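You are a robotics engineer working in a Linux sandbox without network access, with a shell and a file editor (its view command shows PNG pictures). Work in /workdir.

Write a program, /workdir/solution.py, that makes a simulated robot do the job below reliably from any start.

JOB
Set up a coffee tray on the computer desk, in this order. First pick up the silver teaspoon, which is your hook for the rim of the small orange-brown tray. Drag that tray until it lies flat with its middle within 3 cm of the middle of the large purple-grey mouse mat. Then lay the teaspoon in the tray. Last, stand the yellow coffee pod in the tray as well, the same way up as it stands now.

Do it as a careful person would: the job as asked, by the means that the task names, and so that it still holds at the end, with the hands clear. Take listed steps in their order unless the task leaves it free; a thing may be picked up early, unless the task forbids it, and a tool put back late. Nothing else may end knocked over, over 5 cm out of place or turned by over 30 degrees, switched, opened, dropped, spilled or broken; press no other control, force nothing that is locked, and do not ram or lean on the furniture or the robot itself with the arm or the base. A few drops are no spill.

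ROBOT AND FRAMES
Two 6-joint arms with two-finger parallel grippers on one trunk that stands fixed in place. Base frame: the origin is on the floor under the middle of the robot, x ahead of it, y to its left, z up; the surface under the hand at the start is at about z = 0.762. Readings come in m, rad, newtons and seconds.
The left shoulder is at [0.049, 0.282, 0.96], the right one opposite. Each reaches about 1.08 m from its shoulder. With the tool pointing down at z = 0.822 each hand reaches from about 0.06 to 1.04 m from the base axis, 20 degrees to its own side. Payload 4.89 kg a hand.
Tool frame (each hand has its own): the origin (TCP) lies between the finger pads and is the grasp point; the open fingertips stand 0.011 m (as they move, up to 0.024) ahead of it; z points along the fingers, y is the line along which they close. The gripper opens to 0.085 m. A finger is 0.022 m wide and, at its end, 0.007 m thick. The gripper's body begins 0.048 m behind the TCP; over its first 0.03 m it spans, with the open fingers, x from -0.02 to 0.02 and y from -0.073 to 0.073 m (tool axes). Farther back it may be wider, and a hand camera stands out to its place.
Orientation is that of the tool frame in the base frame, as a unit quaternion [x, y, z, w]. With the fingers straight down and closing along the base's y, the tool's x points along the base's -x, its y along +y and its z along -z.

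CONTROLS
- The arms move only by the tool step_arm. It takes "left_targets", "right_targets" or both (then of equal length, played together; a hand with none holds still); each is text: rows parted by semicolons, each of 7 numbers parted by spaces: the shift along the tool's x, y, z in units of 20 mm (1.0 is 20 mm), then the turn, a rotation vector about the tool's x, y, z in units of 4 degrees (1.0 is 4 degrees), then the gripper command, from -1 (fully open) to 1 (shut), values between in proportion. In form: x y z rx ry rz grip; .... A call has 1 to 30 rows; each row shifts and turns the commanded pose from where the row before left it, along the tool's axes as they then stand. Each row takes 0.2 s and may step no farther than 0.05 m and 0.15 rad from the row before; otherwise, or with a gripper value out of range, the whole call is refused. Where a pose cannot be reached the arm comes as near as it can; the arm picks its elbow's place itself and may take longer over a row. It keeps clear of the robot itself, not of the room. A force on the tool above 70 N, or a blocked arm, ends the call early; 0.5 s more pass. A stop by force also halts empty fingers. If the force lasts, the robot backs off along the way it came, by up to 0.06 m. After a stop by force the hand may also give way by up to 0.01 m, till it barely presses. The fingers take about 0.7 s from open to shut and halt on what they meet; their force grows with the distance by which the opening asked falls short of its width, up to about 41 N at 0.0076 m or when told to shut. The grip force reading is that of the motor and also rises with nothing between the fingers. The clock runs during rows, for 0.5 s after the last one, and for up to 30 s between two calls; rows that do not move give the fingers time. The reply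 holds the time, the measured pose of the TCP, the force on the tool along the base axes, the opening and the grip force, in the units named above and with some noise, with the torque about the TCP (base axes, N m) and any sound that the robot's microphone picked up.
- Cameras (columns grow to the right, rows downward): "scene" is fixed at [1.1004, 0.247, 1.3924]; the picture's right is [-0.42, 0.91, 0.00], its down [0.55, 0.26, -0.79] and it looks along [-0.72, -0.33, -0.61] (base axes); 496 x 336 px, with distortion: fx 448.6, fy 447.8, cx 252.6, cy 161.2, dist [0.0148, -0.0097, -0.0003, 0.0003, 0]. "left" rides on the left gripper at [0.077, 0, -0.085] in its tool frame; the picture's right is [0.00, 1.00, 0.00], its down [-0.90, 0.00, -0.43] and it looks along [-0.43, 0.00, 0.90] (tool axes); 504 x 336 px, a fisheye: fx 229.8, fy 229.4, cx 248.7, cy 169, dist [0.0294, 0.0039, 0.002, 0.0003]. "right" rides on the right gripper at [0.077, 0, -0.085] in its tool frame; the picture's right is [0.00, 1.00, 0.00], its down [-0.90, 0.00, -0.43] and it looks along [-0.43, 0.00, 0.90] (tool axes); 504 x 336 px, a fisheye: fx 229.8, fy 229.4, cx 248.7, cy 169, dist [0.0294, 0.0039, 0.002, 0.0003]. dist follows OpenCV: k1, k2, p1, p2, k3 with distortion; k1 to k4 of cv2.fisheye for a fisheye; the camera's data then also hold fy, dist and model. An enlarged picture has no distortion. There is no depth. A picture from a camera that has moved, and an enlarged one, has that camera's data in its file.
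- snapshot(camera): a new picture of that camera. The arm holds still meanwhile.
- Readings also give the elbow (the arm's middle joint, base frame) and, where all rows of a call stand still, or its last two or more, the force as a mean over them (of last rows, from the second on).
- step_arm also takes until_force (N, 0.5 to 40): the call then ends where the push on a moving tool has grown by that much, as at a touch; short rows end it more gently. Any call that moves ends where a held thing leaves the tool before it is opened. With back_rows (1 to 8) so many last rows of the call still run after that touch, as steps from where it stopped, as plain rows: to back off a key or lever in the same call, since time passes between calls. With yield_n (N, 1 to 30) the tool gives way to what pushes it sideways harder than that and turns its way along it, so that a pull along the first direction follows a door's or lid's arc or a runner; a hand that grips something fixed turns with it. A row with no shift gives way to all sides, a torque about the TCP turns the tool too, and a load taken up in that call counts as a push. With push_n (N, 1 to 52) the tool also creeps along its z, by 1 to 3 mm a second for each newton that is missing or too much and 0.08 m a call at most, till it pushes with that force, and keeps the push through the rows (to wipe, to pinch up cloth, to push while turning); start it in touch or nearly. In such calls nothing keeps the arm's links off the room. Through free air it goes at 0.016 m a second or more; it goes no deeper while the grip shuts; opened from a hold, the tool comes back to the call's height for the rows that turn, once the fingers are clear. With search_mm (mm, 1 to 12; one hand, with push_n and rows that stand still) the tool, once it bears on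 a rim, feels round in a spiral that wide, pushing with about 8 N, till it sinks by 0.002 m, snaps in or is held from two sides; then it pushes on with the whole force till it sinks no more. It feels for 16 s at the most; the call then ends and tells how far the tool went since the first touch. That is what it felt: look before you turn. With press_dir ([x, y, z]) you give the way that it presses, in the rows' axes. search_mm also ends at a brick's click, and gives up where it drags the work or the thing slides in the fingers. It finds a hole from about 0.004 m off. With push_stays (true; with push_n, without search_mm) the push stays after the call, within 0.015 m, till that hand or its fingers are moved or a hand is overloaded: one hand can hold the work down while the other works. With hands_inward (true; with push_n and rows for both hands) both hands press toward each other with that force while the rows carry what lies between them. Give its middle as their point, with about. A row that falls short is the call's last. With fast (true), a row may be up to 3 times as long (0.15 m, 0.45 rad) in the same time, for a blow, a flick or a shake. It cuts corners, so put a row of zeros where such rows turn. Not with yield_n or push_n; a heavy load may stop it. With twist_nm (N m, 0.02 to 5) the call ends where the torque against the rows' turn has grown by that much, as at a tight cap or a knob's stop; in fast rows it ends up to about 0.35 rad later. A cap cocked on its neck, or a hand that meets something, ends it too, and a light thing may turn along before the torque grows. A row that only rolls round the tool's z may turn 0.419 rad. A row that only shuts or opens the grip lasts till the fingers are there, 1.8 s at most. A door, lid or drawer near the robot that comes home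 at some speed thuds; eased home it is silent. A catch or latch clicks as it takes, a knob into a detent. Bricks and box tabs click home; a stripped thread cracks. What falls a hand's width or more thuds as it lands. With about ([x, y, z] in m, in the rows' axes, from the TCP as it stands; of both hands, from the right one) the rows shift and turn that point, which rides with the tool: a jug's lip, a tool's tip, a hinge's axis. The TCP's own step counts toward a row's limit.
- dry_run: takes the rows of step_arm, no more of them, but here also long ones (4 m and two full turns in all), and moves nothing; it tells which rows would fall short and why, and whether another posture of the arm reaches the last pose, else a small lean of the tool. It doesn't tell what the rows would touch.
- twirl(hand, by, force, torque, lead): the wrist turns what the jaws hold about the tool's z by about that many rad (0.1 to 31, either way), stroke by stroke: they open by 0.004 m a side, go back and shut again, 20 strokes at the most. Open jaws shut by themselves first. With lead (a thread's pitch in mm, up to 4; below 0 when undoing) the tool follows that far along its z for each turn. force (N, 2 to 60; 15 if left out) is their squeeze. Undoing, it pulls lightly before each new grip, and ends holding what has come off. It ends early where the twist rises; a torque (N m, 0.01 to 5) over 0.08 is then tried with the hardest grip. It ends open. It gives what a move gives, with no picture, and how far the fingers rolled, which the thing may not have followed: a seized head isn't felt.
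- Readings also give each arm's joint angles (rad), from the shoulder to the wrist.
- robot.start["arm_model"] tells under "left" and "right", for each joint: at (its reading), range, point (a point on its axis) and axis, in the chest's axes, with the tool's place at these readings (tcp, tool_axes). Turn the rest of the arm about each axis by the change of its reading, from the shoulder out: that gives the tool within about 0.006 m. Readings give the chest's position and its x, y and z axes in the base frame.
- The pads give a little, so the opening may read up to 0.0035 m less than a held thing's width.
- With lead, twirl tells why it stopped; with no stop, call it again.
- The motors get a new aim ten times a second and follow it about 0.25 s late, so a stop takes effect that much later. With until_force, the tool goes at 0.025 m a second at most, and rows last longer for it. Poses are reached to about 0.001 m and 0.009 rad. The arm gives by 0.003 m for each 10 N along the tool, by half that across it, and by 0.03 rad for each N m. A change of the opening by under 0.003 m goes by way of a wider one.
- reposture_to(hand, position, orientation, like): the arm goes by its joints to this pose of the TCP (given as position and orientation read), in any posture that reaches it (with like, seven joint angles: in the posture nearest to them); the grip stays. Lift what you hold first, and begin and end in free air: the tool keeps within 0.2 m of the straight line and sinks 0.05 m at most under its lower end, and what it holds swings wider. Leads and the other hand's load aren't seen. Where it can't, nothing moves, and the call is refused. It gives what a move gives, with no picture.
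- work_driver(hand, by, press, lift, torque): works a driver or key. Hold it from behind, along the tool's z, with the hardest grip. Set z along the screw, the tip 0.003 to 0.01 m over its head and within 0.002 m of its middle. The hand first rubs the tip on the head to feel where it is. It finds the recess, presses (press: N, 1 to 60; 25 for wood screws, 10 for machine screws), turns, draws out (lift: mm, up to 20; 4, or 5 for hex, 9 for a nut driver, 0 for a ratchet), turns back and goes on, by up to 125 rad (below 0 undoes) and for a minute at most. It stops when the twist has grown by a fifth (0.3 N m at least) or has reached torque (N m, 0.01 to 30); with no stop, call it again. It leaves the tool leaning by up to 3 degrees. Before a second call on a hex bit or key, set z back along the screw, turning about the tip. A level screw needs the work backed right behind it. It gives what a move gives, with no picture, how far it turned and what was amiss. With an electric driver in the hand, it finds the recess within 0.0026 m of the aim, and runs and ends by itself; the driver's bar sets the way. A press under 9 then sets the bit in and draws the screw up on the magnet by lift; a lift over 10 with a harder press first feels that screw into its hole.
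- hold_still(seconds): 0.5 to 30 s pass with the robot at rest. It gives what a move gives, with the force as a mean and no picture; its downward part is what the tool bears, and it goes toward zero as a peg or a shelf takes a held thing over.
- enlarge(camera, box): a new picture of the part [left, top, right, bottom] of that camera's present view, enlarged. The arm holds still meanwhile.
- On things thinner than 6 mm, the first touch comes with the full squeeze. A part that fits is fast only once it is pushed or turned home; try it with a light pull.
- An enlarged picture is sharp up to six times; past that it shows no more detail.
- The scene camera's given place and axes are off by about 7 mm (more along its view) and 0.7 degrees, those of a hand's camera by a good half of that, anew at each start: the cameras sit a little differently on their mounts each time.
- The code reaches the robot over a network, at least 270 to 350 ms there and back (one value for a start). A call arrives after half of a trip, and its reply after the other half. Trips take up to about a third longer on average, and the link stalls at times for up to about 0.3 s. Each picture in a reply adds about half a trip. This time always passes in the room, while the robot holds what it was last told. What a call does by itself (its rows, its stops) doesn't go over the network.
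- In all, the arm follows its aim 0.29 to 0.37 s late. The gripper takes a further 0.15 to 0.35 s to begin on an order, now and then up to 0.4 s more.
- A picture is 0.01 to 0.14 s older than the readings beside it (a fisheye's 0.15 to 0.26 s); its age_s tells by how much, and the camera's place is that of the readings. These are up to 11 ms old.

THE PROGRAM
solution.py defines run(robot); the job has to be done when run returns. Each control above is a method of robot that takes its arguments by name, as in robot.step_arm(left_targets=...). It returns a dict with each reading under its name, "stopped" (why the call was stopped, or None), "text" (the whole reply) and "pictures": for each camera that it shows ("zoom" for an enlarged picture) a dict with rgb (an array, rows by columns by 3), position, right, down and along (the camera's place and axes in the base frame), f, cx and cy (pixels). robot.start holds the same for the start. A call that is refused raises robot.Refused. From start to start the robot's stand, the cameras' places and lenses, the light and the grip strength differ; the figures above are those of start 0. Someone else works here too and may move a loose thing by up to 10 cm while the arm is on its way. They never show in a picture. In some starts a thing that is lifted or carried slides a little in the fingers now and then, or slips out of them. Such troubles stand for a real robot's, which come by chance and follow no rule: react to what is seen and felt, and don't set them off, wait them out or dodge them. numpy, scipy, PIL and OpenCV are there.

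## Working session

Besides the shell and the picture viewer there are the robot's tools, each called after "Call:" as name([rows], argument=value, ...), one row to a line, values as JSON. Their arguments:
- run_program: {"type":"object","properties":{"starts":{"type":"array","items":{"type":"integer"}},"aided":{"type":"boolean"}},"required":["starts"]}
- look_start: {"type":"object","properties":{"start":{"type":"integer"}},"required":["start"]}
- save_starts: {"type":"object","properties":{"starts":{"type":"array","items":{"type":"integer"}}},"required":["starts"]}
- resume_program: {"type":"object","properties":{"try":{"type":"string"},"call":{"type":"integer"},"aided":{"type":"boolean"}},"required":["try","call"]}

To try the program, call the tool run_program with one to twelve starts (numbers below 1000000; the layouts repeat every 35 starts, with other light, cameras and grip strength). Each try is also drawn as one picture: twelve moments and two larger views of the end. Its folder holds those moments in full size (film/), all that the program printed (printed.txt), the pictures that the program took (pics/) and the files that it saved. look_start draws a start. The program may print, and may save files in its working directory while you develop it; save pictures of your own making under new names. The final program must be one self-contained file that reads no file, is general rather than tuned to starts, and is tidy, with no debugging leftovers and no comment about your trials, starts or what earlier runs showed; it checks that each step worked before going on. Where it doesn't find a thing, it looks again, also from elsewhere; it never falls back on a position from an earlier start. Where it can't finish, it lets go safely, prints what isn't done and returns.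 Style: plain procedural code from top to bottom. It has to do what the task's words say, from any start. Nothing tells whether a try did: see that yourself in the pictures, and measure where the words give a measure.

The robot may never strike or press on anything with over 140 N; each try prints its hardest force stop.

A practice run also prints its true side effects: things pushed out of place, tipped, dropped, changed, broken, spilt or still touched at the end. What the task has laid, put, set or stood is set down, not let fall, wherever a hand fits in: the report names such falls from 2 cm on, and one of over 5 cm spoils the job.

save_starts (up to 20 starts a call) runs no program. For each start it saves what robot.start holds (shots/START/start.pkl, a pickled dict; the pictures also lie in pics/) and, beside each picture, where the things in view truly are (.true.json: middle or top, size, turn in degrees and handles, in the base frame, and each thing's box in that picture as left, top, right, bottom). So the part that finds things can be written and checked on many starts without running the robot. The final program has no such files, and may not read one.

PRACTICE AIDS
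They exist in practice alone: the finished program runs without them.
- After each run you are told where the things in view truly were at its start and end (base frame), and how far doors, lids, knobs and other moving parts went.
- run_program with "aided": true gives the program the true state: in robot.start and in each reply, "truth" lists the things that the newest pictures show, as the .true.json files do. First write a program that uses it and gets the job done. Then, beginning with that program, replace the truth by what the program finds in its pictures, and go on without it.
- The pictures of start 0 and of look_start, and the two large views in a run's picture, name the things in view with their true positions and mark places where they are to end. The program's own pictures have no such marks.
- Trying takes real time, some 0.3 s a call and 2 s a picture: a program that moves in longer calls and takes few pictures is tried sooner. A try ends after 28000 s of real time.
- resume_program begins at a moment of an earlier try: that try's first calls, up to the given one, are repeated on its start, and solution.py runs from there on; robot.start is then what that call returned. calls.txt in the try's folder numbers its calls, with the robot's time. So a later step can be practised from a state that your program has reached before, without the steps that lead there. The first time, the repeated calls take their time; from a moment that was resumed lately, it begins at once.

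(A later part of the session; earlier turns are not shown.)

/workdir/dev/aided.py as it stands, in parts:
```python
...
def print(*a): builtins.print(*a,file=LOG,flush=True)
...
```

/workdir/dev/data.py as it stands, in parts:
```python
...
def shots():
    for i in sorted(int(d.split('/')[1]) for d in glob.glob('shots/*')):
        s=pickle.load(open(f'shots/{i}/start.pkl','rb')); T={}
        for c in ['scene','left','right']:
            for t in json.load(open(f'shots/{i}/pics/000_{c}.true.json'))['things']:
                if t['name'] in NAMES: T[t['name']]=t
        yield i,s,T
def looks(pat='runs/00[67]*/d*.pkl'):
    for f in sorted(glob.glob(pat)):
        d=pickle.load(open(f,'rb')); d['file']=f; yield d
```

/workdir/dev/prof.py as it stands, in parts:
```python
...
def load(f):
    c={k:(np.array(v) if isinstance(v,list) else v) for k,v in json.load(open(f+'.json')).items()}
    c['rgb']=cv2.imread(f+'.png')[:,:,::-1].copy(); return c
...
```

View /workdir/dev/s1.png

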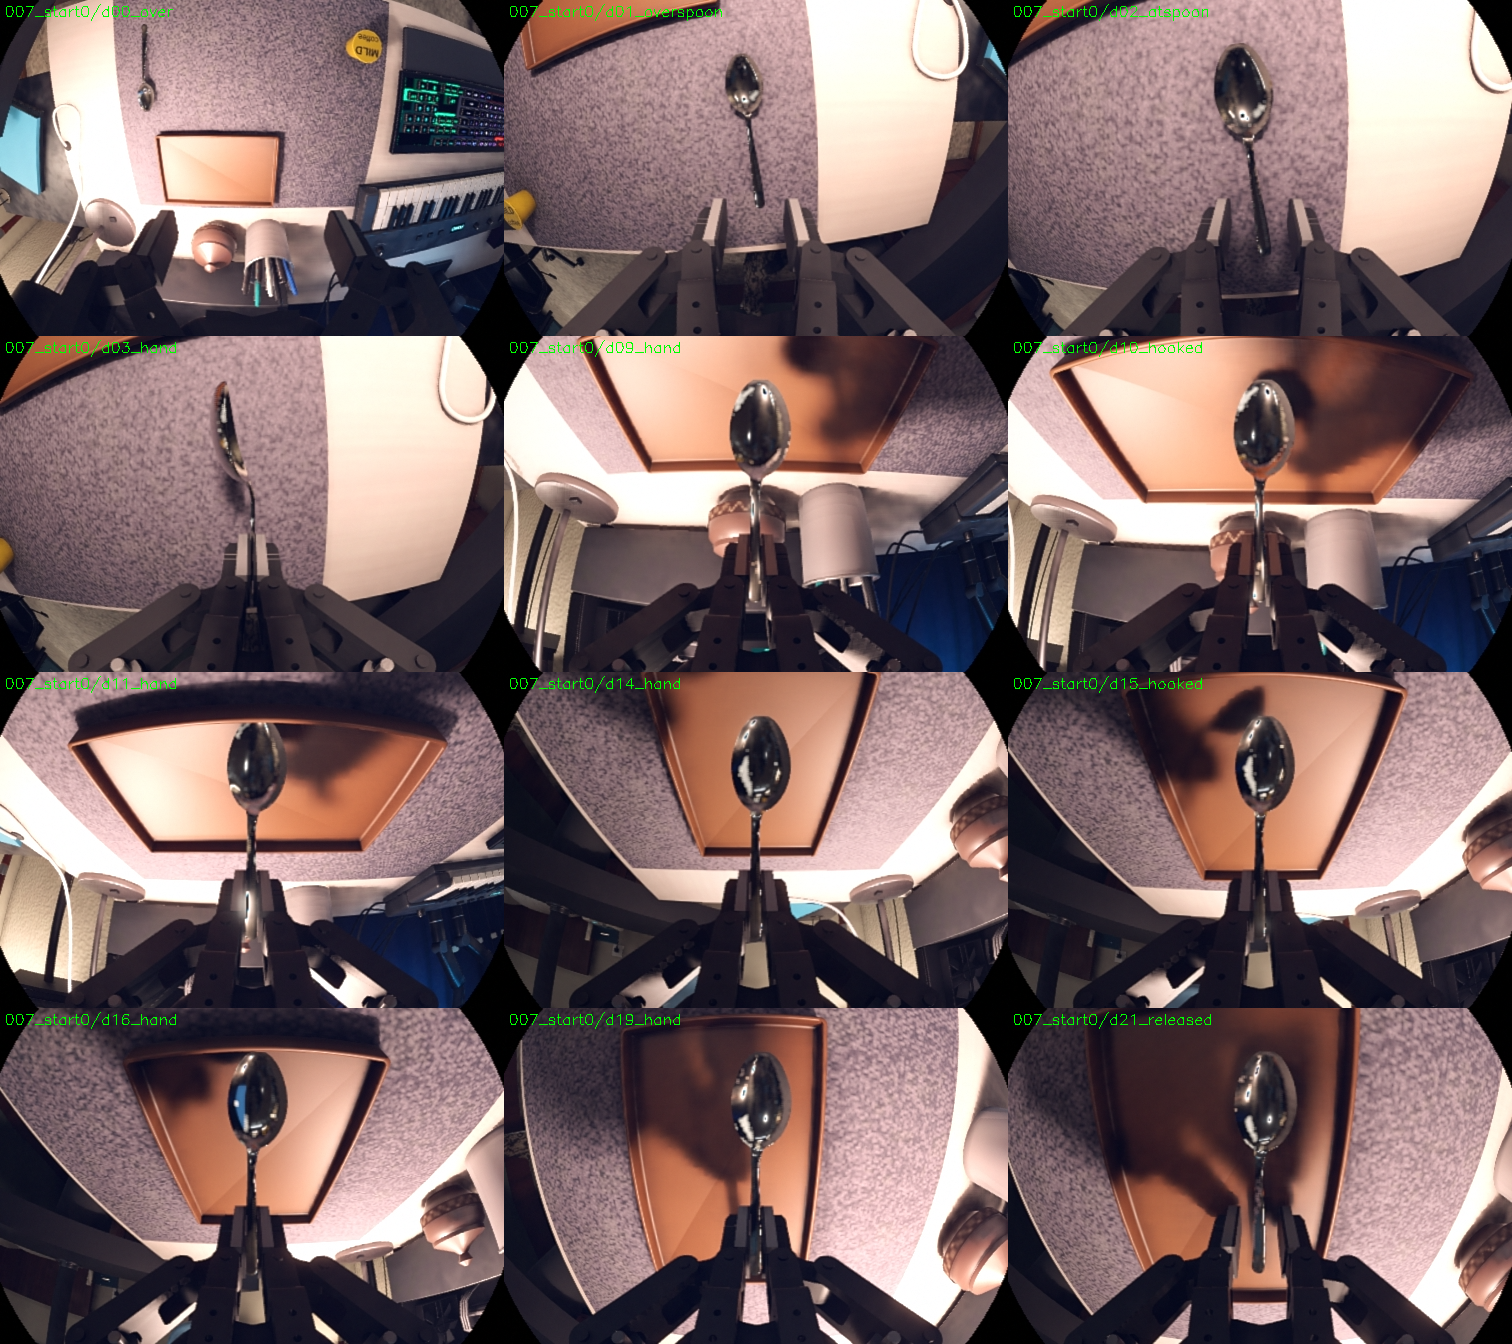

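View /workdir/dev/s.png

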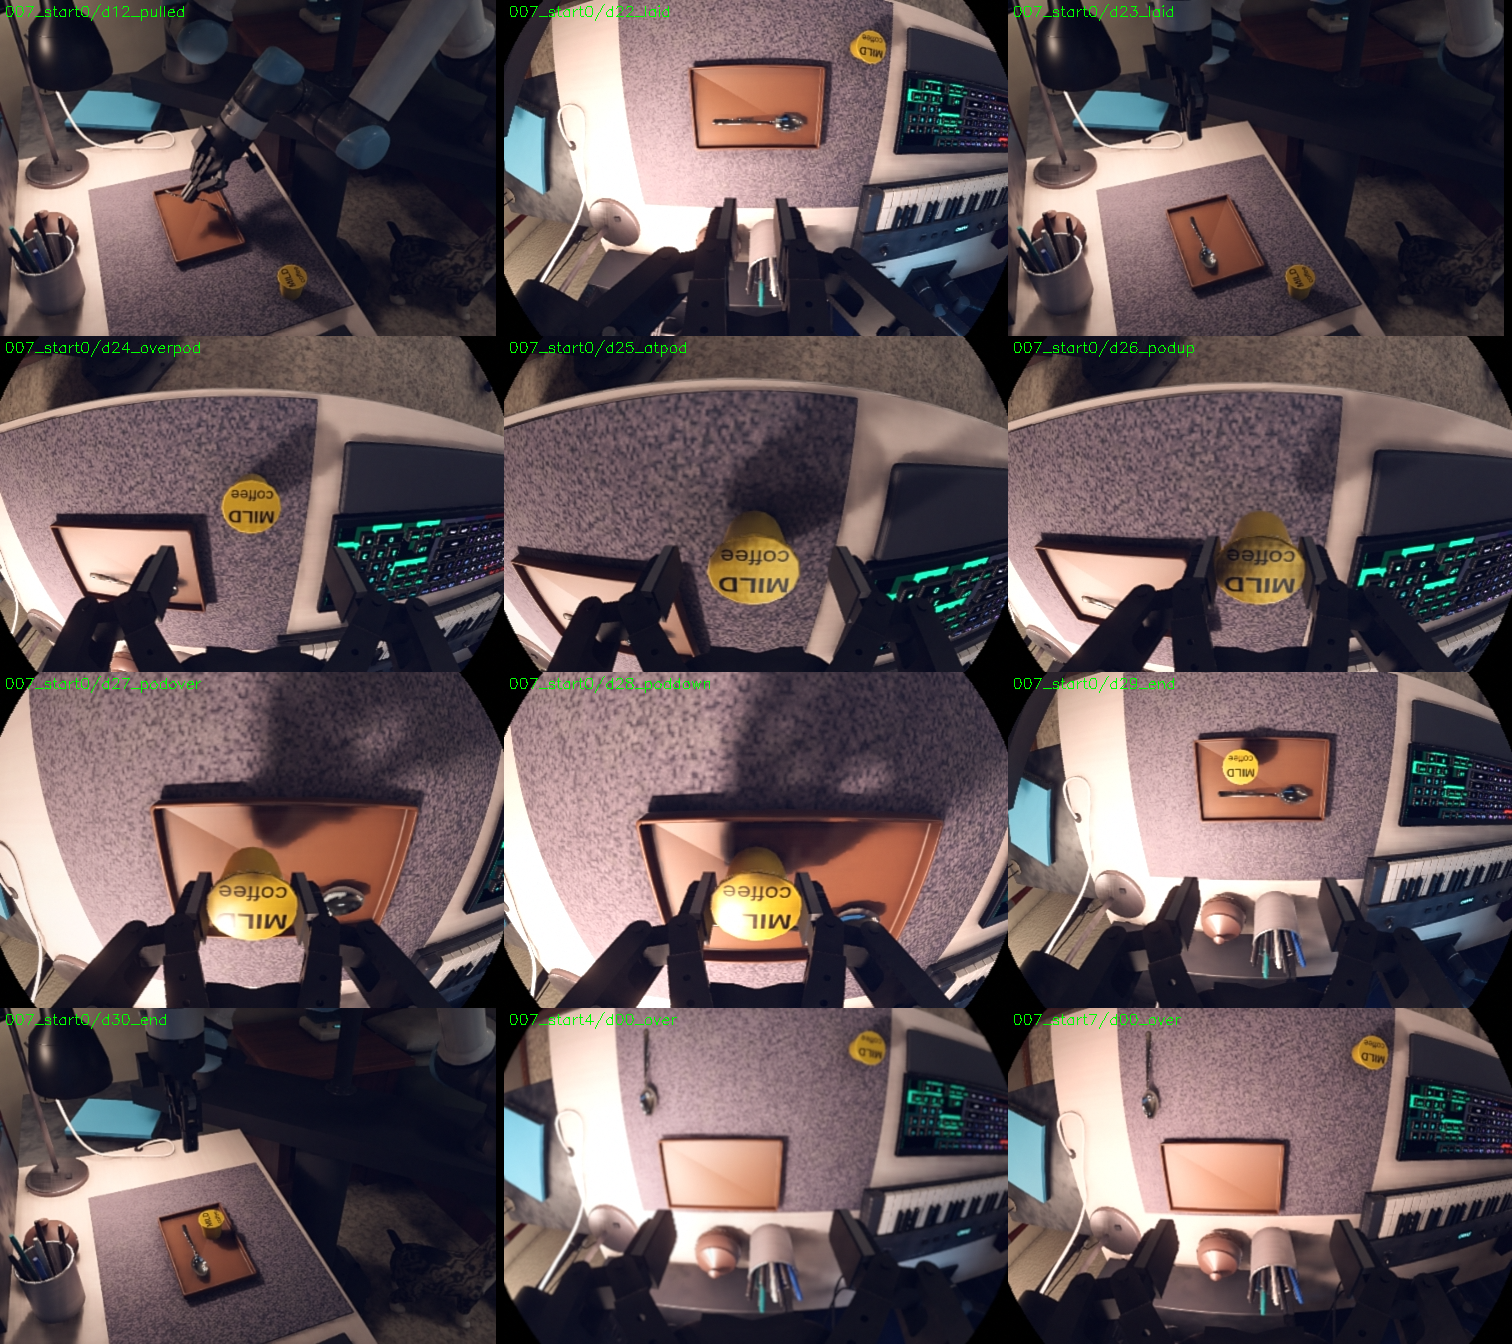

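```bash
cd /workdir; grep -h "in hand" runs/007_start{0,2,4,7}/log.txt | cut -c1-120 | head -50; python - <<'E'
import pickle
s=pickle.load(open('shots/1/start.pkl','rb'))
print([k for k in s]); 
print({k:(v if k!='rgb' else v.shape) for k,v in s['pictures']['left'].items()})
import json; print(json.dumps(s['arm_model']['left'])[:1500])
E
```

```text
   in hand: centre [21.  -2.8 14.3] tip [ 19.8  -2.7 -55.7] pitch -91.0 yaw 176.6 w 0.0029
   in hand: centre [22.1  0.1 18.1] tip [92.1  1.7 17.8] pitch -0.3 yaw 1.3 w 0.0083
   in hand: centre [22.1  0.1 18.1] tip [92.1  1.7 17.8] pitch -0.3 yaw 1.3 w 0.0083
   in hand: centre [22.4  0.  18.3] tip [92.3  1.8 21.4] pitch 2.6 yaw 1.5 w 0.0083
   in hand: centre [21.8  0.6 19.3] tip [91.5  2.7 25.4] pitch 5.0 yaw 1.8 w 0.0083
   in hand: centre [22.1  0.5 19.8] tip [91.8  3.  25.9] pitch 5.0 yaw 2.1 w 0.0083
   in hand: centre [22.1  0.5 19.8] tip [91.8  3.  25.9] pitch 5.0 yaw 2.1 w 0.0083
   in hand: centre [20.9  0.9 18.1] tip [90.6  2.8 23.9] pitch 4.8 yaw 1.6 w 0.0083
   in hand: centre [21.5  0.6 18.9] tip [91.1  3.4 25.3] pitch 5.2 yaw 2.3 w 0.0083
   in hand: centre [22.2  0.9 19.6] tip [91.9  3.1 25.7] pitch 5.0 yaw 1.8 w 0.0083
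   in hand: centre [22.2  0.9 19.6] tip [91.9  3.1 25.7] pitch 5.0 yaw 1.8 w 0.0083
   in hand: centre [21.5  0.4 18.8] tip [91.4  2.6 17.6] pitch -1.0 yaw 1.8 w 0.0083
   in hand: centre [22.2  0.  17.5] tip [90.3  2.7 33.4] pitch 13.1 yaw 2.3 w 0.0083
   in hand: centre [21.9  0.1 17.9] tip [91.9 -0.9 17.7] pitch -0.1 yaw -0.8 w 0.008
   in hand: centre [21.9  0.1 17.9] tip [91.9 -0.9 17.7] pitch -0.1 yaw -0.8 w 0.008
   in hand: centre [21.9 -1.  17.5] tip [91.9 -2.1 18.1] pitch 0.5 yaw -0.9 w 0.008
   in hand: centre [21.8 -0.  19.9] tip [91.7 -1.  23.8] pitch 3.2 yaw -0.8 w 0.008
   in hand: centre [22.6 -0.6 19.7] tip [92.5 -0.9 22.7] pitch 2.4 yaw -0.2 w 0.008
   in hand: centre [22.6 -0.6 19.7] tip [92.5 -0.9 22.7] pitch 2.4 yaw -0.2 w 0.008
   in hand: centre [22.3 -0.7 19.7] tip [92.2 -1.4 23.9] pitch 3.5 yaw -0.6 w 0.008
   in hand: centre [22.  -0.5 21.8] tip [91.6 -1.3 29.5] pitch 6.3 yaw -0.6 w 0.008
   in hand: centre [22.3  0.4 21.1] tip [92.   0.6 27.7] pitch 5.4 yaw 0.2 w 0.008
   in hand: centre [22.3  0.4 21.1] tip [92.   0.6 27.7] pitch 5.4 yaw 0.2 w 0.008
   in hand: centre [21.9  0.5 21.4] tip [91.7  0.2 27.6] pitch 5.1 yaw -0.3 w 0.008
   in hand: centre [21.9 -0.2 21.2] tip [91.6  0.1 27.8] pitch 5.4 yaw 0.2 w 0.008
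   in hand: centre [18.7  0.  50.9] tip [88.7  0.  50.6] pitch -0.2 yaw -0.0 w 0.0
   in hand: centre [22.8 -0.5 17.9] tip [92.8 -0.5 17.9] pitch 0.0 yaw 0.0 w 0.008
   in hand: centre [22.8 -0.5 17.9] tip [92.8 -0.5 17.9] pitch 0.0 yaw 0.0 w 0.008
   in hand: centre [22.6  0.  19.6] tip [92.5  0.9 23.1] pitch 2.9 yaw 0.7 w 0.008
   in hand: centre [22.6  0.  19.6] tip [92.5  0.9 23.1] pitch 2.9 yaw 0.7 w 0.008
   in hand: centre [22.4  0.2 18.8] tip [92.3  1.2 22.7] pitch 3.2 yaw 0.9 w 0.008
   in hand: centre [21.9  0.4 19.3] tip [91.8  0.6 23.8] pitch 3.7 yaw 0.1 w 0.008
   in hand: centre [21.9 -0.2 19.5] tip [91.7 -0.  24.1] pitch 3.8 yaw 0.1 w 0.008
   in hand: centre [21.9 -0.2 19.5] tip [91.7 -0.  24.1] pitch 3.8 yaw 0.1 w 0.008
   in hand: centre [22.1  0.2 19.4] tip [92.   0.5 23.8] pitch 3.6 yaw 0.2 w 0.008
   in hand: centre [22.1  0.6 21.1] tip [91.7  1.2 28.3] pitch 5.9 yaw 0.4 w 0.008
   in hand: centre [21.8  0.3 21.1] tip [91.4  0.5 29. ] pitch 6.5 yaw 0.2 w 0.008
   in hand: centre [21.8  0.3 21.1] tip [91.4  0.5 29. ] pitch 6.5 yaw 0.2 w 0.008
   in hand: centre [22.5  0.5 21.1] tip [92.3  1.7 25.3] pitch 3.5 yaw 1.0 w 0.008
   in hand: centre [22.3 -0.  19.8] tip [92.2 -0.1 24.1] pitch 3.5 yaw -0.1 w 0.008
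   in hand: centre [23.4 -0.4 17.4] tip [93.4 -1.6 17.4] pitch -0.0 yaw -1.0 w 0.0081
   in hand: centre [23.4 -0.4 17.4] tip [93.4 -1.6 17.4] pitch -0.0 yaw -1.0 w 0.0081
   in hand: centre [23.5 -0.1 17.9] tip [93.4 -1.2 19.7] pitch 1.5 yaw -0.9 w 0.0081
   in hand: centre [23.2 -0.1 18.9] tip [93.2 -0.4 21.7] pitch 2.3 yaw -0.3 w 0.0081
   in hand: centre [23.3  0.  18.2] tip [93.3 -0.8 20.4] pitch 1.9 yaw -0.7 w 0.0081
   in hand: centre [23.3  0.  18.2] tip [93.3 -0.8 20.4] pitch 1.9 yaw -0.7 w 0.0081
   in hand: centre [23.6 -0.  18.2] tip [93.6 -0.1 20.3] pitch 1.8 yaw -0.1 w 0.0081
   in hand: centre [23.6 -0.  19. ] tip [93.5 -0.3 22.6] pitch 3.0 yaw -0.2 w 0.0081
   in hand: centre [23.   0.1 19.3] tip [93.   0.2 22.7] pitch 2.8 yaw 0.0 w 0.0081
   in hand: centre [23.   0.1 19.3] tip [93.   0.2 22.7] pitch 2.8 yaw 0.0 w 0.0081
['stopped', 'text', 'clock', 'left_position', 'left_orientation', 'left_force', 'left_torque', 'left_gripper_width', 'left_gripper_force', 'left_joint angles', 'left_elbow', 'right_position', 'right_orientation', 'right_force', 'right_torque', 'right_gripper_width', 'right_gripper_force', 'right_joint angles', 'right_elbow', 'chest position', 'chest axes', 'pictures', 'arm_model']
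{'position': array([0.3345, 0.4982, 1.1402]), 'right': array([2.e-04, 1.e+00, 9.e-04]), 'down': array([ 9.027e-01, -6.000e-04,  4.302e-01]), 'along': array([ 4.302e-01,  8.000e-04, -9.027e-01]), 'f': 229.8, 'cx': 248.7, 'cy': 169.0, 'fy': 229.4, 'dist': array([0.0294, 0.0039, 0.002 , 0.0003]), 'model': 'fisheye', 'age_s': 0.17, 'rgb': (336, 504, 3)}
{"at": [-0.60214, -0.36861, 0.0, 2.08986, 1.72124, 1.5708, -0.60214], "range": [[-2.96706, 2.96706], [-1.65806, 1.95477], [0.0, 0.0], [0.03491, 2.86234], [-1.15192, 4.76475], [-2.96706, 2.96706], [-3.05433, 3.05433]], "point": [[0.06, 0.42, 0.0], [0.1382, 0.3063, 0.0], [0.1382, 0.3063, 0.0], [-0.0622, 0.3275, 0.3965], [0.2572, 0.547, 0.3377], [0.3291, 0.4424, 0.3377], [0.4115, 0.499, 0.2377]], "axis": [[0.0, 0.0, -1.0], [-0.5664, 0.8241, 0.0], [0.0, 0.0, 0.0], [-0.5664, 0.8241, 0.0], [0.5664, -0.8241, 0.0], [0.8241, 0.5664, 0.0], [0.0, 0.0, 1.0]], "slides": [false, false, false, false, false, false, false], "tcp": [0.4115, 0.499, 0.0957], "tool_axes": [[-1.0, 0.0, 0.0], [0.0, 1.0, 0.0], [0.0, 0.0, -1.0]]}
```

View /workdir/dev/m_scene_0.png

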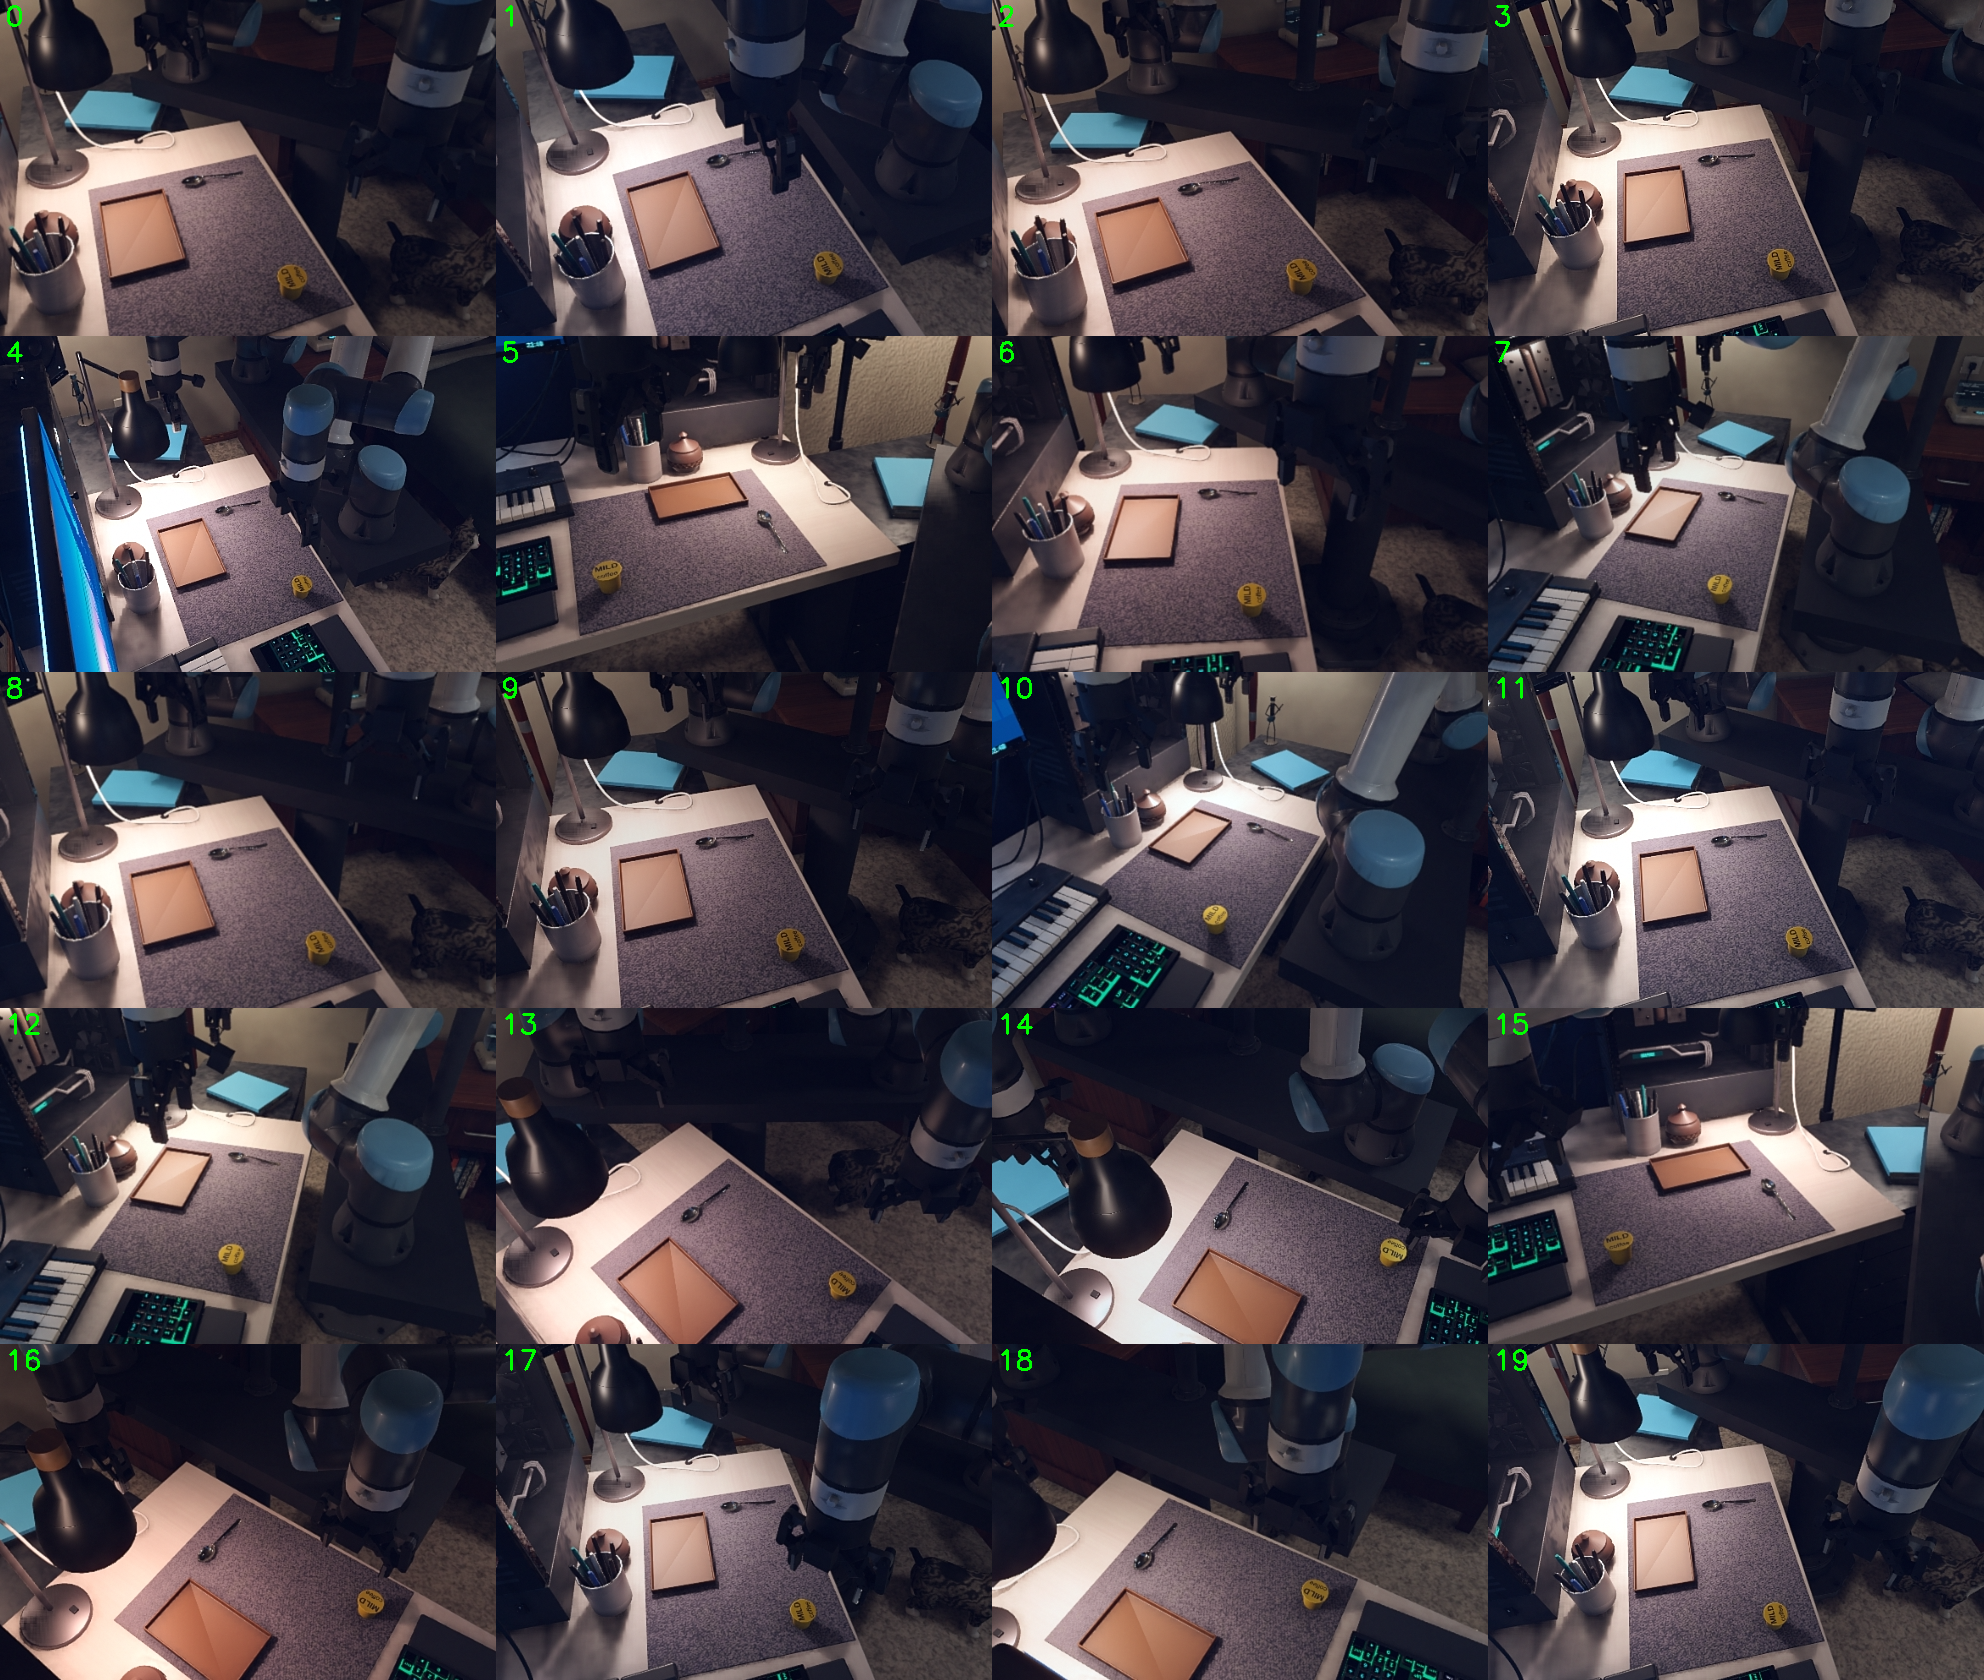

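```bash
mkdir -p /workdir/dev && cd /workdir && cat > dev/vis.py <<'E'
import cv2
import numpy as np
from scipy.spatial.transform import Rotation

PI = np.pi
MAT_TOP = 0.765
MAT_HALF = (0.22, 0.19)
TRAY_HALF = (0.10, 0.065)
RIM_TOP = MAT_TOP + 0.015
POD_RADIUS, POD_HEIGHT = 0.024, 0.039


def project(cam, points):
    """Pixels at which a camera sees points of the base frame."""
    rel = np.asarray(points, float) - cam["position"]
    x, y, z = rel @ cam["right"], rel @ cam["down"], rel @ cam["along"]
    k = cam["dist"]
    if cam["model"] == "fisheye":
        r = np.hypot(x, y) + 1e-9
        t = np.arctan2(r, z)
        scale = t * np.polyval([k[3], k[2], k[1], k[0], 1], t * t) / r
    else:
        z = np.maximum(z, 1e-3)
        scale = np.polyval([k[4], k[1], k[0], 1], np.minimum((x * x + y * y) / z ** 2, 1.5)) / z
    return np.stack([cam["cx"] + cam["f"] * x * scale, cam["cy"] + cam["fy"] * y * scale], -1)


def picture(cam, now, hand):
    """A camera's data with a mask of the pixels that show the room, not the lens rim or the gripper."""
    mask = np.ones(cam["rgb"].shape[:2], np.uint8)
    if hand != "scene":
        rows, cols = np.indices(mask.shape)
        mask[np.hypot(cols - cam["cx"], rows - cam["cy"]) > 1.08 * cam["f"]] = 0
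        axes = Rotation.from_quat(now[hand + "_orientation"]).as_matrix()
        gap = now[hand + "_gripper_width"] / 2 - 0.001
        tip = 0.027 - 7.5 * gap ** 2
        for side in (1, -1):
            for part in ([(0.014, gap, tip), (0.014, gap + 0.012, tip), (0.02, gap, -0.03), (0.02, gap + 0.024, -0.03)],
                         [(0.02, gap, -0.017), (0.02, gap + 0.03, -0.017), (0.024, 0.08, -0.055), (0.024, gap, -0.055)],
                         [(0.024, 0, -0.044), (0.024, 0.075, -0.044), (0.04, 0.075, -0.08), (0.04, 0, -0.08)]):
                corners = np.array([(s * x, side * y, z) for x, y, z in part for s in (1, -1)])
                pixels = project(cam, corners @ axes.T + now[hand + "_position"])
                cv2.fillConvexPoly(mask, cv2.convexHull(np.int32(pixels)), 0)
    return dict(cam, mask=mask)


def top_view(pic, middle, reach, cell, height):
    """The picture laid onto a level square about `middle`: log colours, and where they are valid."""
    ticks = np.arange(-round(reach / cell), round(reach / cell) + 1) * cell
    x, y = np.meshgrid(middle[0] + ticks, middle[1] + ticks)
    pixels = project(pic, np.dstack([x, y, np.full_like(x, height)])).astype(np.float32)
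    colour = cv2.remap(np.log(pic["rgb"].astype(np.float32) + 8), pixels, None, cv2.INTER_LINEAR,
                       borderMode=cv2.BORDER_REPLICATE)
    return colour, cv2.remap(pic["mask"], pixels, None, cv2.INTER_NEAREST).astype(np.float32)


def local_mean(value, seen, sigma):
    return cv2.GaussianBlur(value * seen, (0, 0), sigma) / (cv2.GaussianBlur(seen, (0, 0), sigma) + 1e-6)
E
cat > dev/t_mask.py <<'E'
import sys; sys.path.insert(0,'dev')
from vis import *; from data import *
ims=[]
for d in looks('runs/007_start0/d*.pkl'):
    if d['name']!='left' or d['file'].split('/')[-1][:3] not in('d00','d02','d10','d21','d25','d27'): continue
    p=picture(d['cam'],d['now'],'left'); im=p['rgb'][:,:,::-1].copy()
    im=(255*(im/255.)**0.6).astype(np.uint8)
    cs,_=cv2.findContours(p['mask'],cv2.RETR_LIST,cv2.CHAIN_APPROX_NONE); cv2.drawContours(im,cs,-1,(0,255,0),1); ims.append(im)
cv2.imwrite('dev/s.png',np.vstack([np.hstack(ims[:3]),np.hstack(ims[3:])]))
s=next(shots())[1]; print({k:v for k,v in s['pictures']['scene'].items() if k!='rgb'})
print({(i):(s['pictures']['left']['f'],s['pictures']['left']['model'],s['pictures']['scene']['f'],s['pictures']['scene'].get('model')) for i,s,T in shots()})
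E
python dev/t_mask.py
```

```text
{'position': array([1.1004, 0.247 , 1.3924]), 'right': array([-0.4225,  0.9064,  0.    ]), 'down': array([ 0.5527,  0.2577, -0.7925]), 'along': array([-0.7183, -0.3349, -0.6098]), 'f': 448.6, 'cx': 252.6, 'cy': 161.2, 'fy': 447.8, 'dist': array([ 0.0148, -0.0097, -0.0003,  0.0003,  0.    ]), 'model': 'radial', 'age_s': 0.026}
{0: (229.8, 'fisheye', 448.6, 'radial'), 1: (229.8, 'fisheye', 464.4, 'radial'), 2: (229.8, 'fisheye', 464.4, 'radial'), 3: (229.8, 'fisheye', 411.3, 'radial'), 4: (229.8, 'fisheye', 464.4, 'radial'), 5: (229.8, 'fisheye', 440.9, 'radial'), 6: (229.8, 'fisheye', 414.7, 'radial'), 7: (229.8, 'fisheye', 355.3, 'radial'), 8: (229.8, 'fisheye', 445.4, 'radial'), 9: (229.8, 'fisheye', 424.3, 'radial'), 10: (229.8, 'fisheye', 355.4, 'radial'), 11: (229.8, 'fisheye', 413.2, 'radial'), 12: (229.8, 'fisheye', 376.1, 'radial'), 13: (229.8, 'fisheye', 464.4, 'radial'), 14: (229.8, 'fisheye', 464.4, 'radial'), 15: (229.8, 'fisheye', 439.7, 'radial'), 16: (229.8, 'fisheye', 464.4, 'radial'), 17: (229.8, 'fisheye', 400.0, 'radial'), 18: (229.8, 'fisheye', 464.4, 'radial'), 19: (229.8, 'fisheye', 385.9, 'radial'), 20: (229.8, 'fisheye', 464.4, 'radial'), 21: (229.8, 'fisheye', 464.4, 'radial'), 22: (229.8, 'fisheye', 401.7, 'radial'), 23: (229.8, 'fisheye', 464.4, 'radial'), 24: (229.8, 'fisheye', 464.4, 'radial'), 25: (229.8, 'fisheye', 404.3, 'radial'), 26: (229.8, 'fisheye', 460.0, 'radial'), 27: (229.8, 'fisheye', 464.4, 'radial'), 28: (229.8, 'fisheye', 464.4, 'radial'), 29: (229.8, 'fisheye', 464.4, 'radial'), 30: (229.8, 'fisheye', 425.5, 'radial'), 31: (229.8, 'fisheye', 464.4, 'radial'), 32: (229.8, 'fisheye', 464.4, 'radial'), 33: (229.8, 'fisheye', 456.4, 'radial'), 34: (229.8, 'fisheye', 464.4, 'radial'), 35: (229.8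, 'fisheye', 446.0, 'radial'), 36: (229.8, 'fisheye', 430.3, 'radial'), 37: (229.8, 'fisheye', 457.7, 'radial'), 38: (229.8, 'fisheye', 464.4, 'radial'), 39: (229.8, 'fisheye', 419.6, 'radial')}
```

View /workdir/dev/s.png

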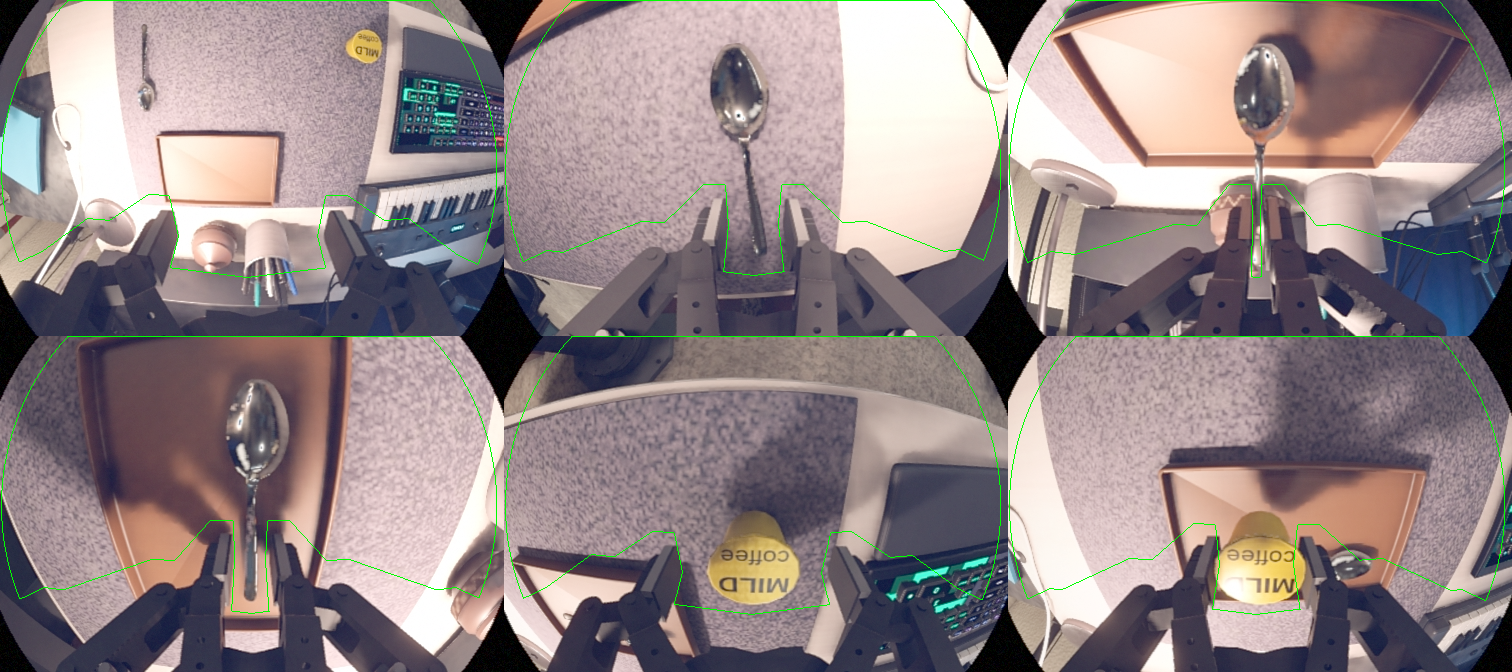

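```bash
cd /workdir && python - <<'E'
s=open('dev/vis.py').read()
a=s.index("        gap = now"); b=s.index("                corners =")
s=s[:a]+'''        gap = now[hand + "_gripper_width"] / 2 - 0.001
        tip = 0.025 - 7.5 * gap ** 2
        finger = [(0.011, gap, tip), (0.011, gap + 0.011, tip), (0.018, gap, -0.05), (0.018, gap + 0.025, -0.05)]
        linkage = [(0.016, gap, -0.025), (0.016, gap + 0.025, -0.025), (0.025, 0.075, -0.08), (0.025, gap, -0.08)]
        body = [(0.016, 0, -0.048), (0.016, 0.04, -0.048), (0.04, 0.04, -0.08), (0.04, 0, -0.08)]
        for side in (1, -1):
            for part in (finger, linkage, body):
'''+s[b:]
s=s.replace('1.08 * cam','1.11 * cam')
s+='''

def edges(value, seen, sigma, scale):
    """Local contrast of a value, limited to +-1 so that one strong edge cannot outvote an outline."""
    return np.tanh((value - local_mean(value, seen, sigma)) / scale) * seen


def box(half):
    return lambda u, v: np.maximum(abs(u) - half[0], abs(v) - half[1])


def template(outline, turn, size, cell, band):
    """Weights that are positive just inside an outline (a signed distance) and negative just outside."""
    ticks = np.arange(-round(size / cell), round(size / cell) + 1, dtype=np.float32) * cell
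    x, y = np.meshgrid(ticks, ticks)
    d = outline(x * np.cos(turn) + y * np.sin(turn), y * np.cos(turn) - x * np.sin(turn)) / band
    w = -d * np.exp(-d * d / 2)
    return np.float32(np.where(w > 0, w / w[w > 0].sum(), w / -w[w < 0].sum()))


def match(view, middle, cell, outlines, size, band, turns, within):
    """Place, turn and score at which all the outlines together fit a top view best."""
    mid, n = len(view) // 2, round(within / cell)
    best = (None, None, -1.0)
    for turn in turns:
        fits = [cv2.filter2D(view, -1, template(o, turn, size, cell, band), borderType=cv2.BORDER_CONSTANT)
                for o in outlines]
        score = np.maximum(fits, 0).prod(0)[mid - n:mid + n + 1, mid - n:mid + n + 1] ** (1 / len(fits))
        _, top, _, (col, row) = cv2.minMaxLoc(score)
        if top > best[2]:
            best = (np.array([middle[0] + (col - n) * cell, middle[1] + (row - n) * cell, 0]), turn, top)
    return best


def locate(feature, outlines, size, period, middle, within, cell):
    """Coarse search over all turns within `within` of `middle`, then a fine one about the best."""
    step = 1.6 * cell / size
    view = feature(middle, within + size, cell)
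    place, turn, _ = match(view, middle, cell, outlines, size, 1.2 * cell, np.arange(0, period, step), within)
    view = feature(place, 4 * cell + size, cell / 2)
    turns = turn + np.linspace(-1.5, 1.5, 13) * step if period > step else [0.0]
    return match(view, place, cell / 2, outlines, size, 0.8 * cell, turns, 4 * cell)


def find_mat(pics, middle, within, cell):
    def darker(place, reach, fine):
        views = [top_view(pic, place, reach, fine, MAT_TOP) for pic in pics]
        total = sum(edges(-colour.mean(2), seen, 1.5 * cell / fine, 0.12) for colour, seen in views)
        return total / np.maximum(sum(seen for _, seen in views), 1)
    return locate(darker, [box(MAT_HALF)], 0.31, PI, middle, within, cell)
'''
open('dev/vis.py','w').write(s)
E
cat > dev/t_mat.py <<'E'
import sys,time; sys.path.insert(0,'dev')
from vis import *; from data import *
def err(f,t,per): 
    return np.round((f[0][:2]-t['centre'][:2])*1000,1), round((np.degrees(f[1])-t['yaw']+per/2)%per-per/2,1), round(f[2],2)
for i,s,T in shots():
    t0=time.time()
    pics=[picture(s['pictures'][k],s,k) for k in ('scene','left','right')]
    f=find_mat(pics,[0.55,0,0],0.55,0.008); t1=time.time()-t0
    print(i,*err(f,T['mouse mat'],180),'| scene',*err(find_mat(pics[:1],[0.55,0,0],0.55,0.008),T['mouse mat'],180),'%.1fs'%t1)
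for d in looks():
    if d['name']=='left' and d['tag'] in('over','laid','end','relook'):
        t=d['truth']['mouse mat']
        print(d['file'],*err(find_mat([picture(d['cam'],d['now'],'left')],np.add(t['centre'],[0.02,-0.01,0]),0.06,0.004),t,180))
E
python dev/t_mask.py >/dev/null; python dev/t_mat.py
```

```text
0 [349. 284.] -87.6 0.59 | scene [ 29. -16.] -0.5 0.81 0.3s
1 [-37.  26.] -89.8 0.6 | scene [-13.   2.] 0.1 0.83 0.2s
2 [345. 325.] 3.1 0.66 | scene [-27.   9.] -89.4 0.64 0.2s
3 [-3.  0.] -0.5 0.67 | scene [-11.   4.] 0.1 0.96 0.2s
4 [-25.  26.] -89.2 0.47 | scene [ 239. -618.] -1.7 0.68 0.2s
5 [5. 1.] 0.1 0.78 | scene [5. 5.] -0.5 1.08 0.2s
6 [357. 320.] 1.3 0.53 | scene [13.  4.] -0.5 1.06 0.3s
7 [-5. -2.] 0.1 0.75 | scene [-17.  -2.] -1.1 1.04 0.2s
8 [ 5. -3.] -0.5 0.79 | scene [-31.   9.] -90.0 0.62 0.3s
9 [1. 0.] 0.1 0.8 | scene [5. 0.] -1.1 0.92 0.3s
10 [3. 2.] -0.5 0.89 | scene [7. 6.] 0.1 1.08 0.2s
11 [1. 1.] -0.5 0.75 | scene [-7. 49.] 89.4 0.72 0.2s
12 [  59. -574.] -87.5 0.55 | scene [-21.  -6.] -0.5 0.96 0.2s
13 [349. 281.] -87.6 0.74 | scene [ 1. -3.] -0.5 0.83 0.3s
14 [-1.  2.] 0.1 0.87 | scene [3. 6.] -0.5 0.79 0.2s
15 [209. 417.] -85.2 0.47 | scene [17.  5.] 0.1 0.89 0.3s
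16 [-1.  2.] 0.1 0.6 | scene [-13.  10.] 0.1 0.81 0.2s
17 [ 1. -3.] -0.5 0.86 | scene [ 1. -3.] -1.1 0.96 0.2s
18 [-33.  30.] -89.8 0.54 | scene [ 11. -14.] 0.1 0.66 0.2s
19 [5. 5.] 0.1 0.8 | scene [5. 5.] 0.1 1.1 0.2s
20 [-5. -2.] -0.5 0.8 | scene [-9.  2.] -0.5 0.89 0.2s
21 [297. 365.] 4.9 0.7 | scene [ 9. 13.] -0.5 0.75 0.2s
22 [7. 2.] -1.7 0.7 | scene [ 7. 10.] -1.1 1.02 0.2s
23 [233. 429.] 2.5 0.79 | scene [-7.  9.] -0.5 0.85 0.3s
24 [-1. -2.] -0.5 0.76 | scene [-1. -6.] -0.5 0.91 0.3s
25 [1. 1.] -0.5 0.81 | scene [1. 5.] -1.1 1.07 0.3s
26 [-5. -2.] 0.1 0.75 | scene [-9. -6.] 0.7 0.98 0.3s
27 [-3. -3.] 0.1 0.84 | scene [ 1. -7.] -0.5 1.07 0.3s
28 [-1.  2.] -1.7 0.63 | scene [ -41. -550.] 87.0 0.56 0.3s
29 [353. 285.] -87.6 0.69 | scene [17.  9.] 0.1 0.88 0.3s
30 [349. 289.] -87.0 0.63 | scene [-487. -531.] -5.2 0.48 0.2s
31 [-3. -3.] -0.5 0.56 | scene [-19.   1.] 0.1 0.95 0.2s
32 [353. 281.] -85.8 0.75 | scene [-15.  13.] -1.1 0.55 0.2s
33 [ 5. -3.] 0.1 0.68 | scene [13. -7.] 0.7 0.9 0.3s
34 [349. 285.] -84.6 0.58 | scene [ 13. -11.] 0.7 1.19 0.3s
35 [ 1. -4.] 0.1 0.82 | scene [  1. -12.] 0.1 1.09 0.3s
36 [ 3. -2.] 0.1 0.71 | scene [ 135. -614.] -0.5 0.78 0.3s
37 [1. 1.] 0.1 0.61 | scene [-371. -407.] -90.0 0.56 0.3s
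38 [-3.  0.] -0.5 0.78 | scene [-11.  -8.] -0.5 0.88 0.3s
39 [ 3. -2.] -0.5 0.95 | scene [-29.  26.] 89.6 0.61 0.2s
runs/006_start1/d00_over.pkl [-8.  0.] -0.8 0.6
runs/006_start1/d22_laid.pkl [-4.  0.] 0.1 0.59
runs/006_start1/d29_end.pkl [-4.  0.] 0.1 0.54
runs/007_start0/d00_over.pkl [-4.  6.] -1.9 0.46
runs/007_start0/d22_laid.pkl [0. 2.] -0.8 0.41
runs/007_start0/d29_end.pkl [-2.  2.] -0.8 0.41
runs/007_start2/d00_over.pkl [-8. 44.] 89.4 0.48
runs/007_start2/d17_laid.pkl [-6. 42.] -90.0 0.47
runs/007_start2/d24_end.pkl [-6. 42.] -90.0 0.47
runs/007_start3/d00_over.pkl [-8.  6.] -1.3 0.47
runs/007_start3/d35_relook.pkl [-8.  6.] -1.3 0.45
runs/007_start3/d66_relook.pkl [-4.  4.] -0.8 0.43
runs/007_start3/d85_laid.pkl [-4.  4.] -0.2 0.47
runs/007_start3/d92_end.pkl [-4.  4.] -0.2 0.45
runs/007_start4/d00_over.pkl [-14.  -2.] -1.1 0.52
runs/007_start4/d22_laid.pkl [-10.   0.] -0.2 0.46
runs/007_start4/d29_end.pkl [-10.   0.] -0.2 0.5
runs/007_start5/d00_over.pkl [-6.  4.] -0.2 0.6
runs/007_start5/d17_relook.pkl [-4.  2.] 0.1 0.61
runs/007_start5/d27_relook.pkl [-4.  0.] 0.4 0.6
runs/007_start5/d34_laid.pkl [-4.  2.] 0.4 0.68
runs/007_start5/d41_end.pkl [-2.  2.] 0.1 0.66
runs/007_start7/d00_over.pkl [-8. -8.] -1.1 0.65
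runs/007_start7/d19_laid.pkl [-4. -6.] -0.2 0.69
runs/007_start7/d26_end.pkl [-4. -6.] -0.2 0.69
```

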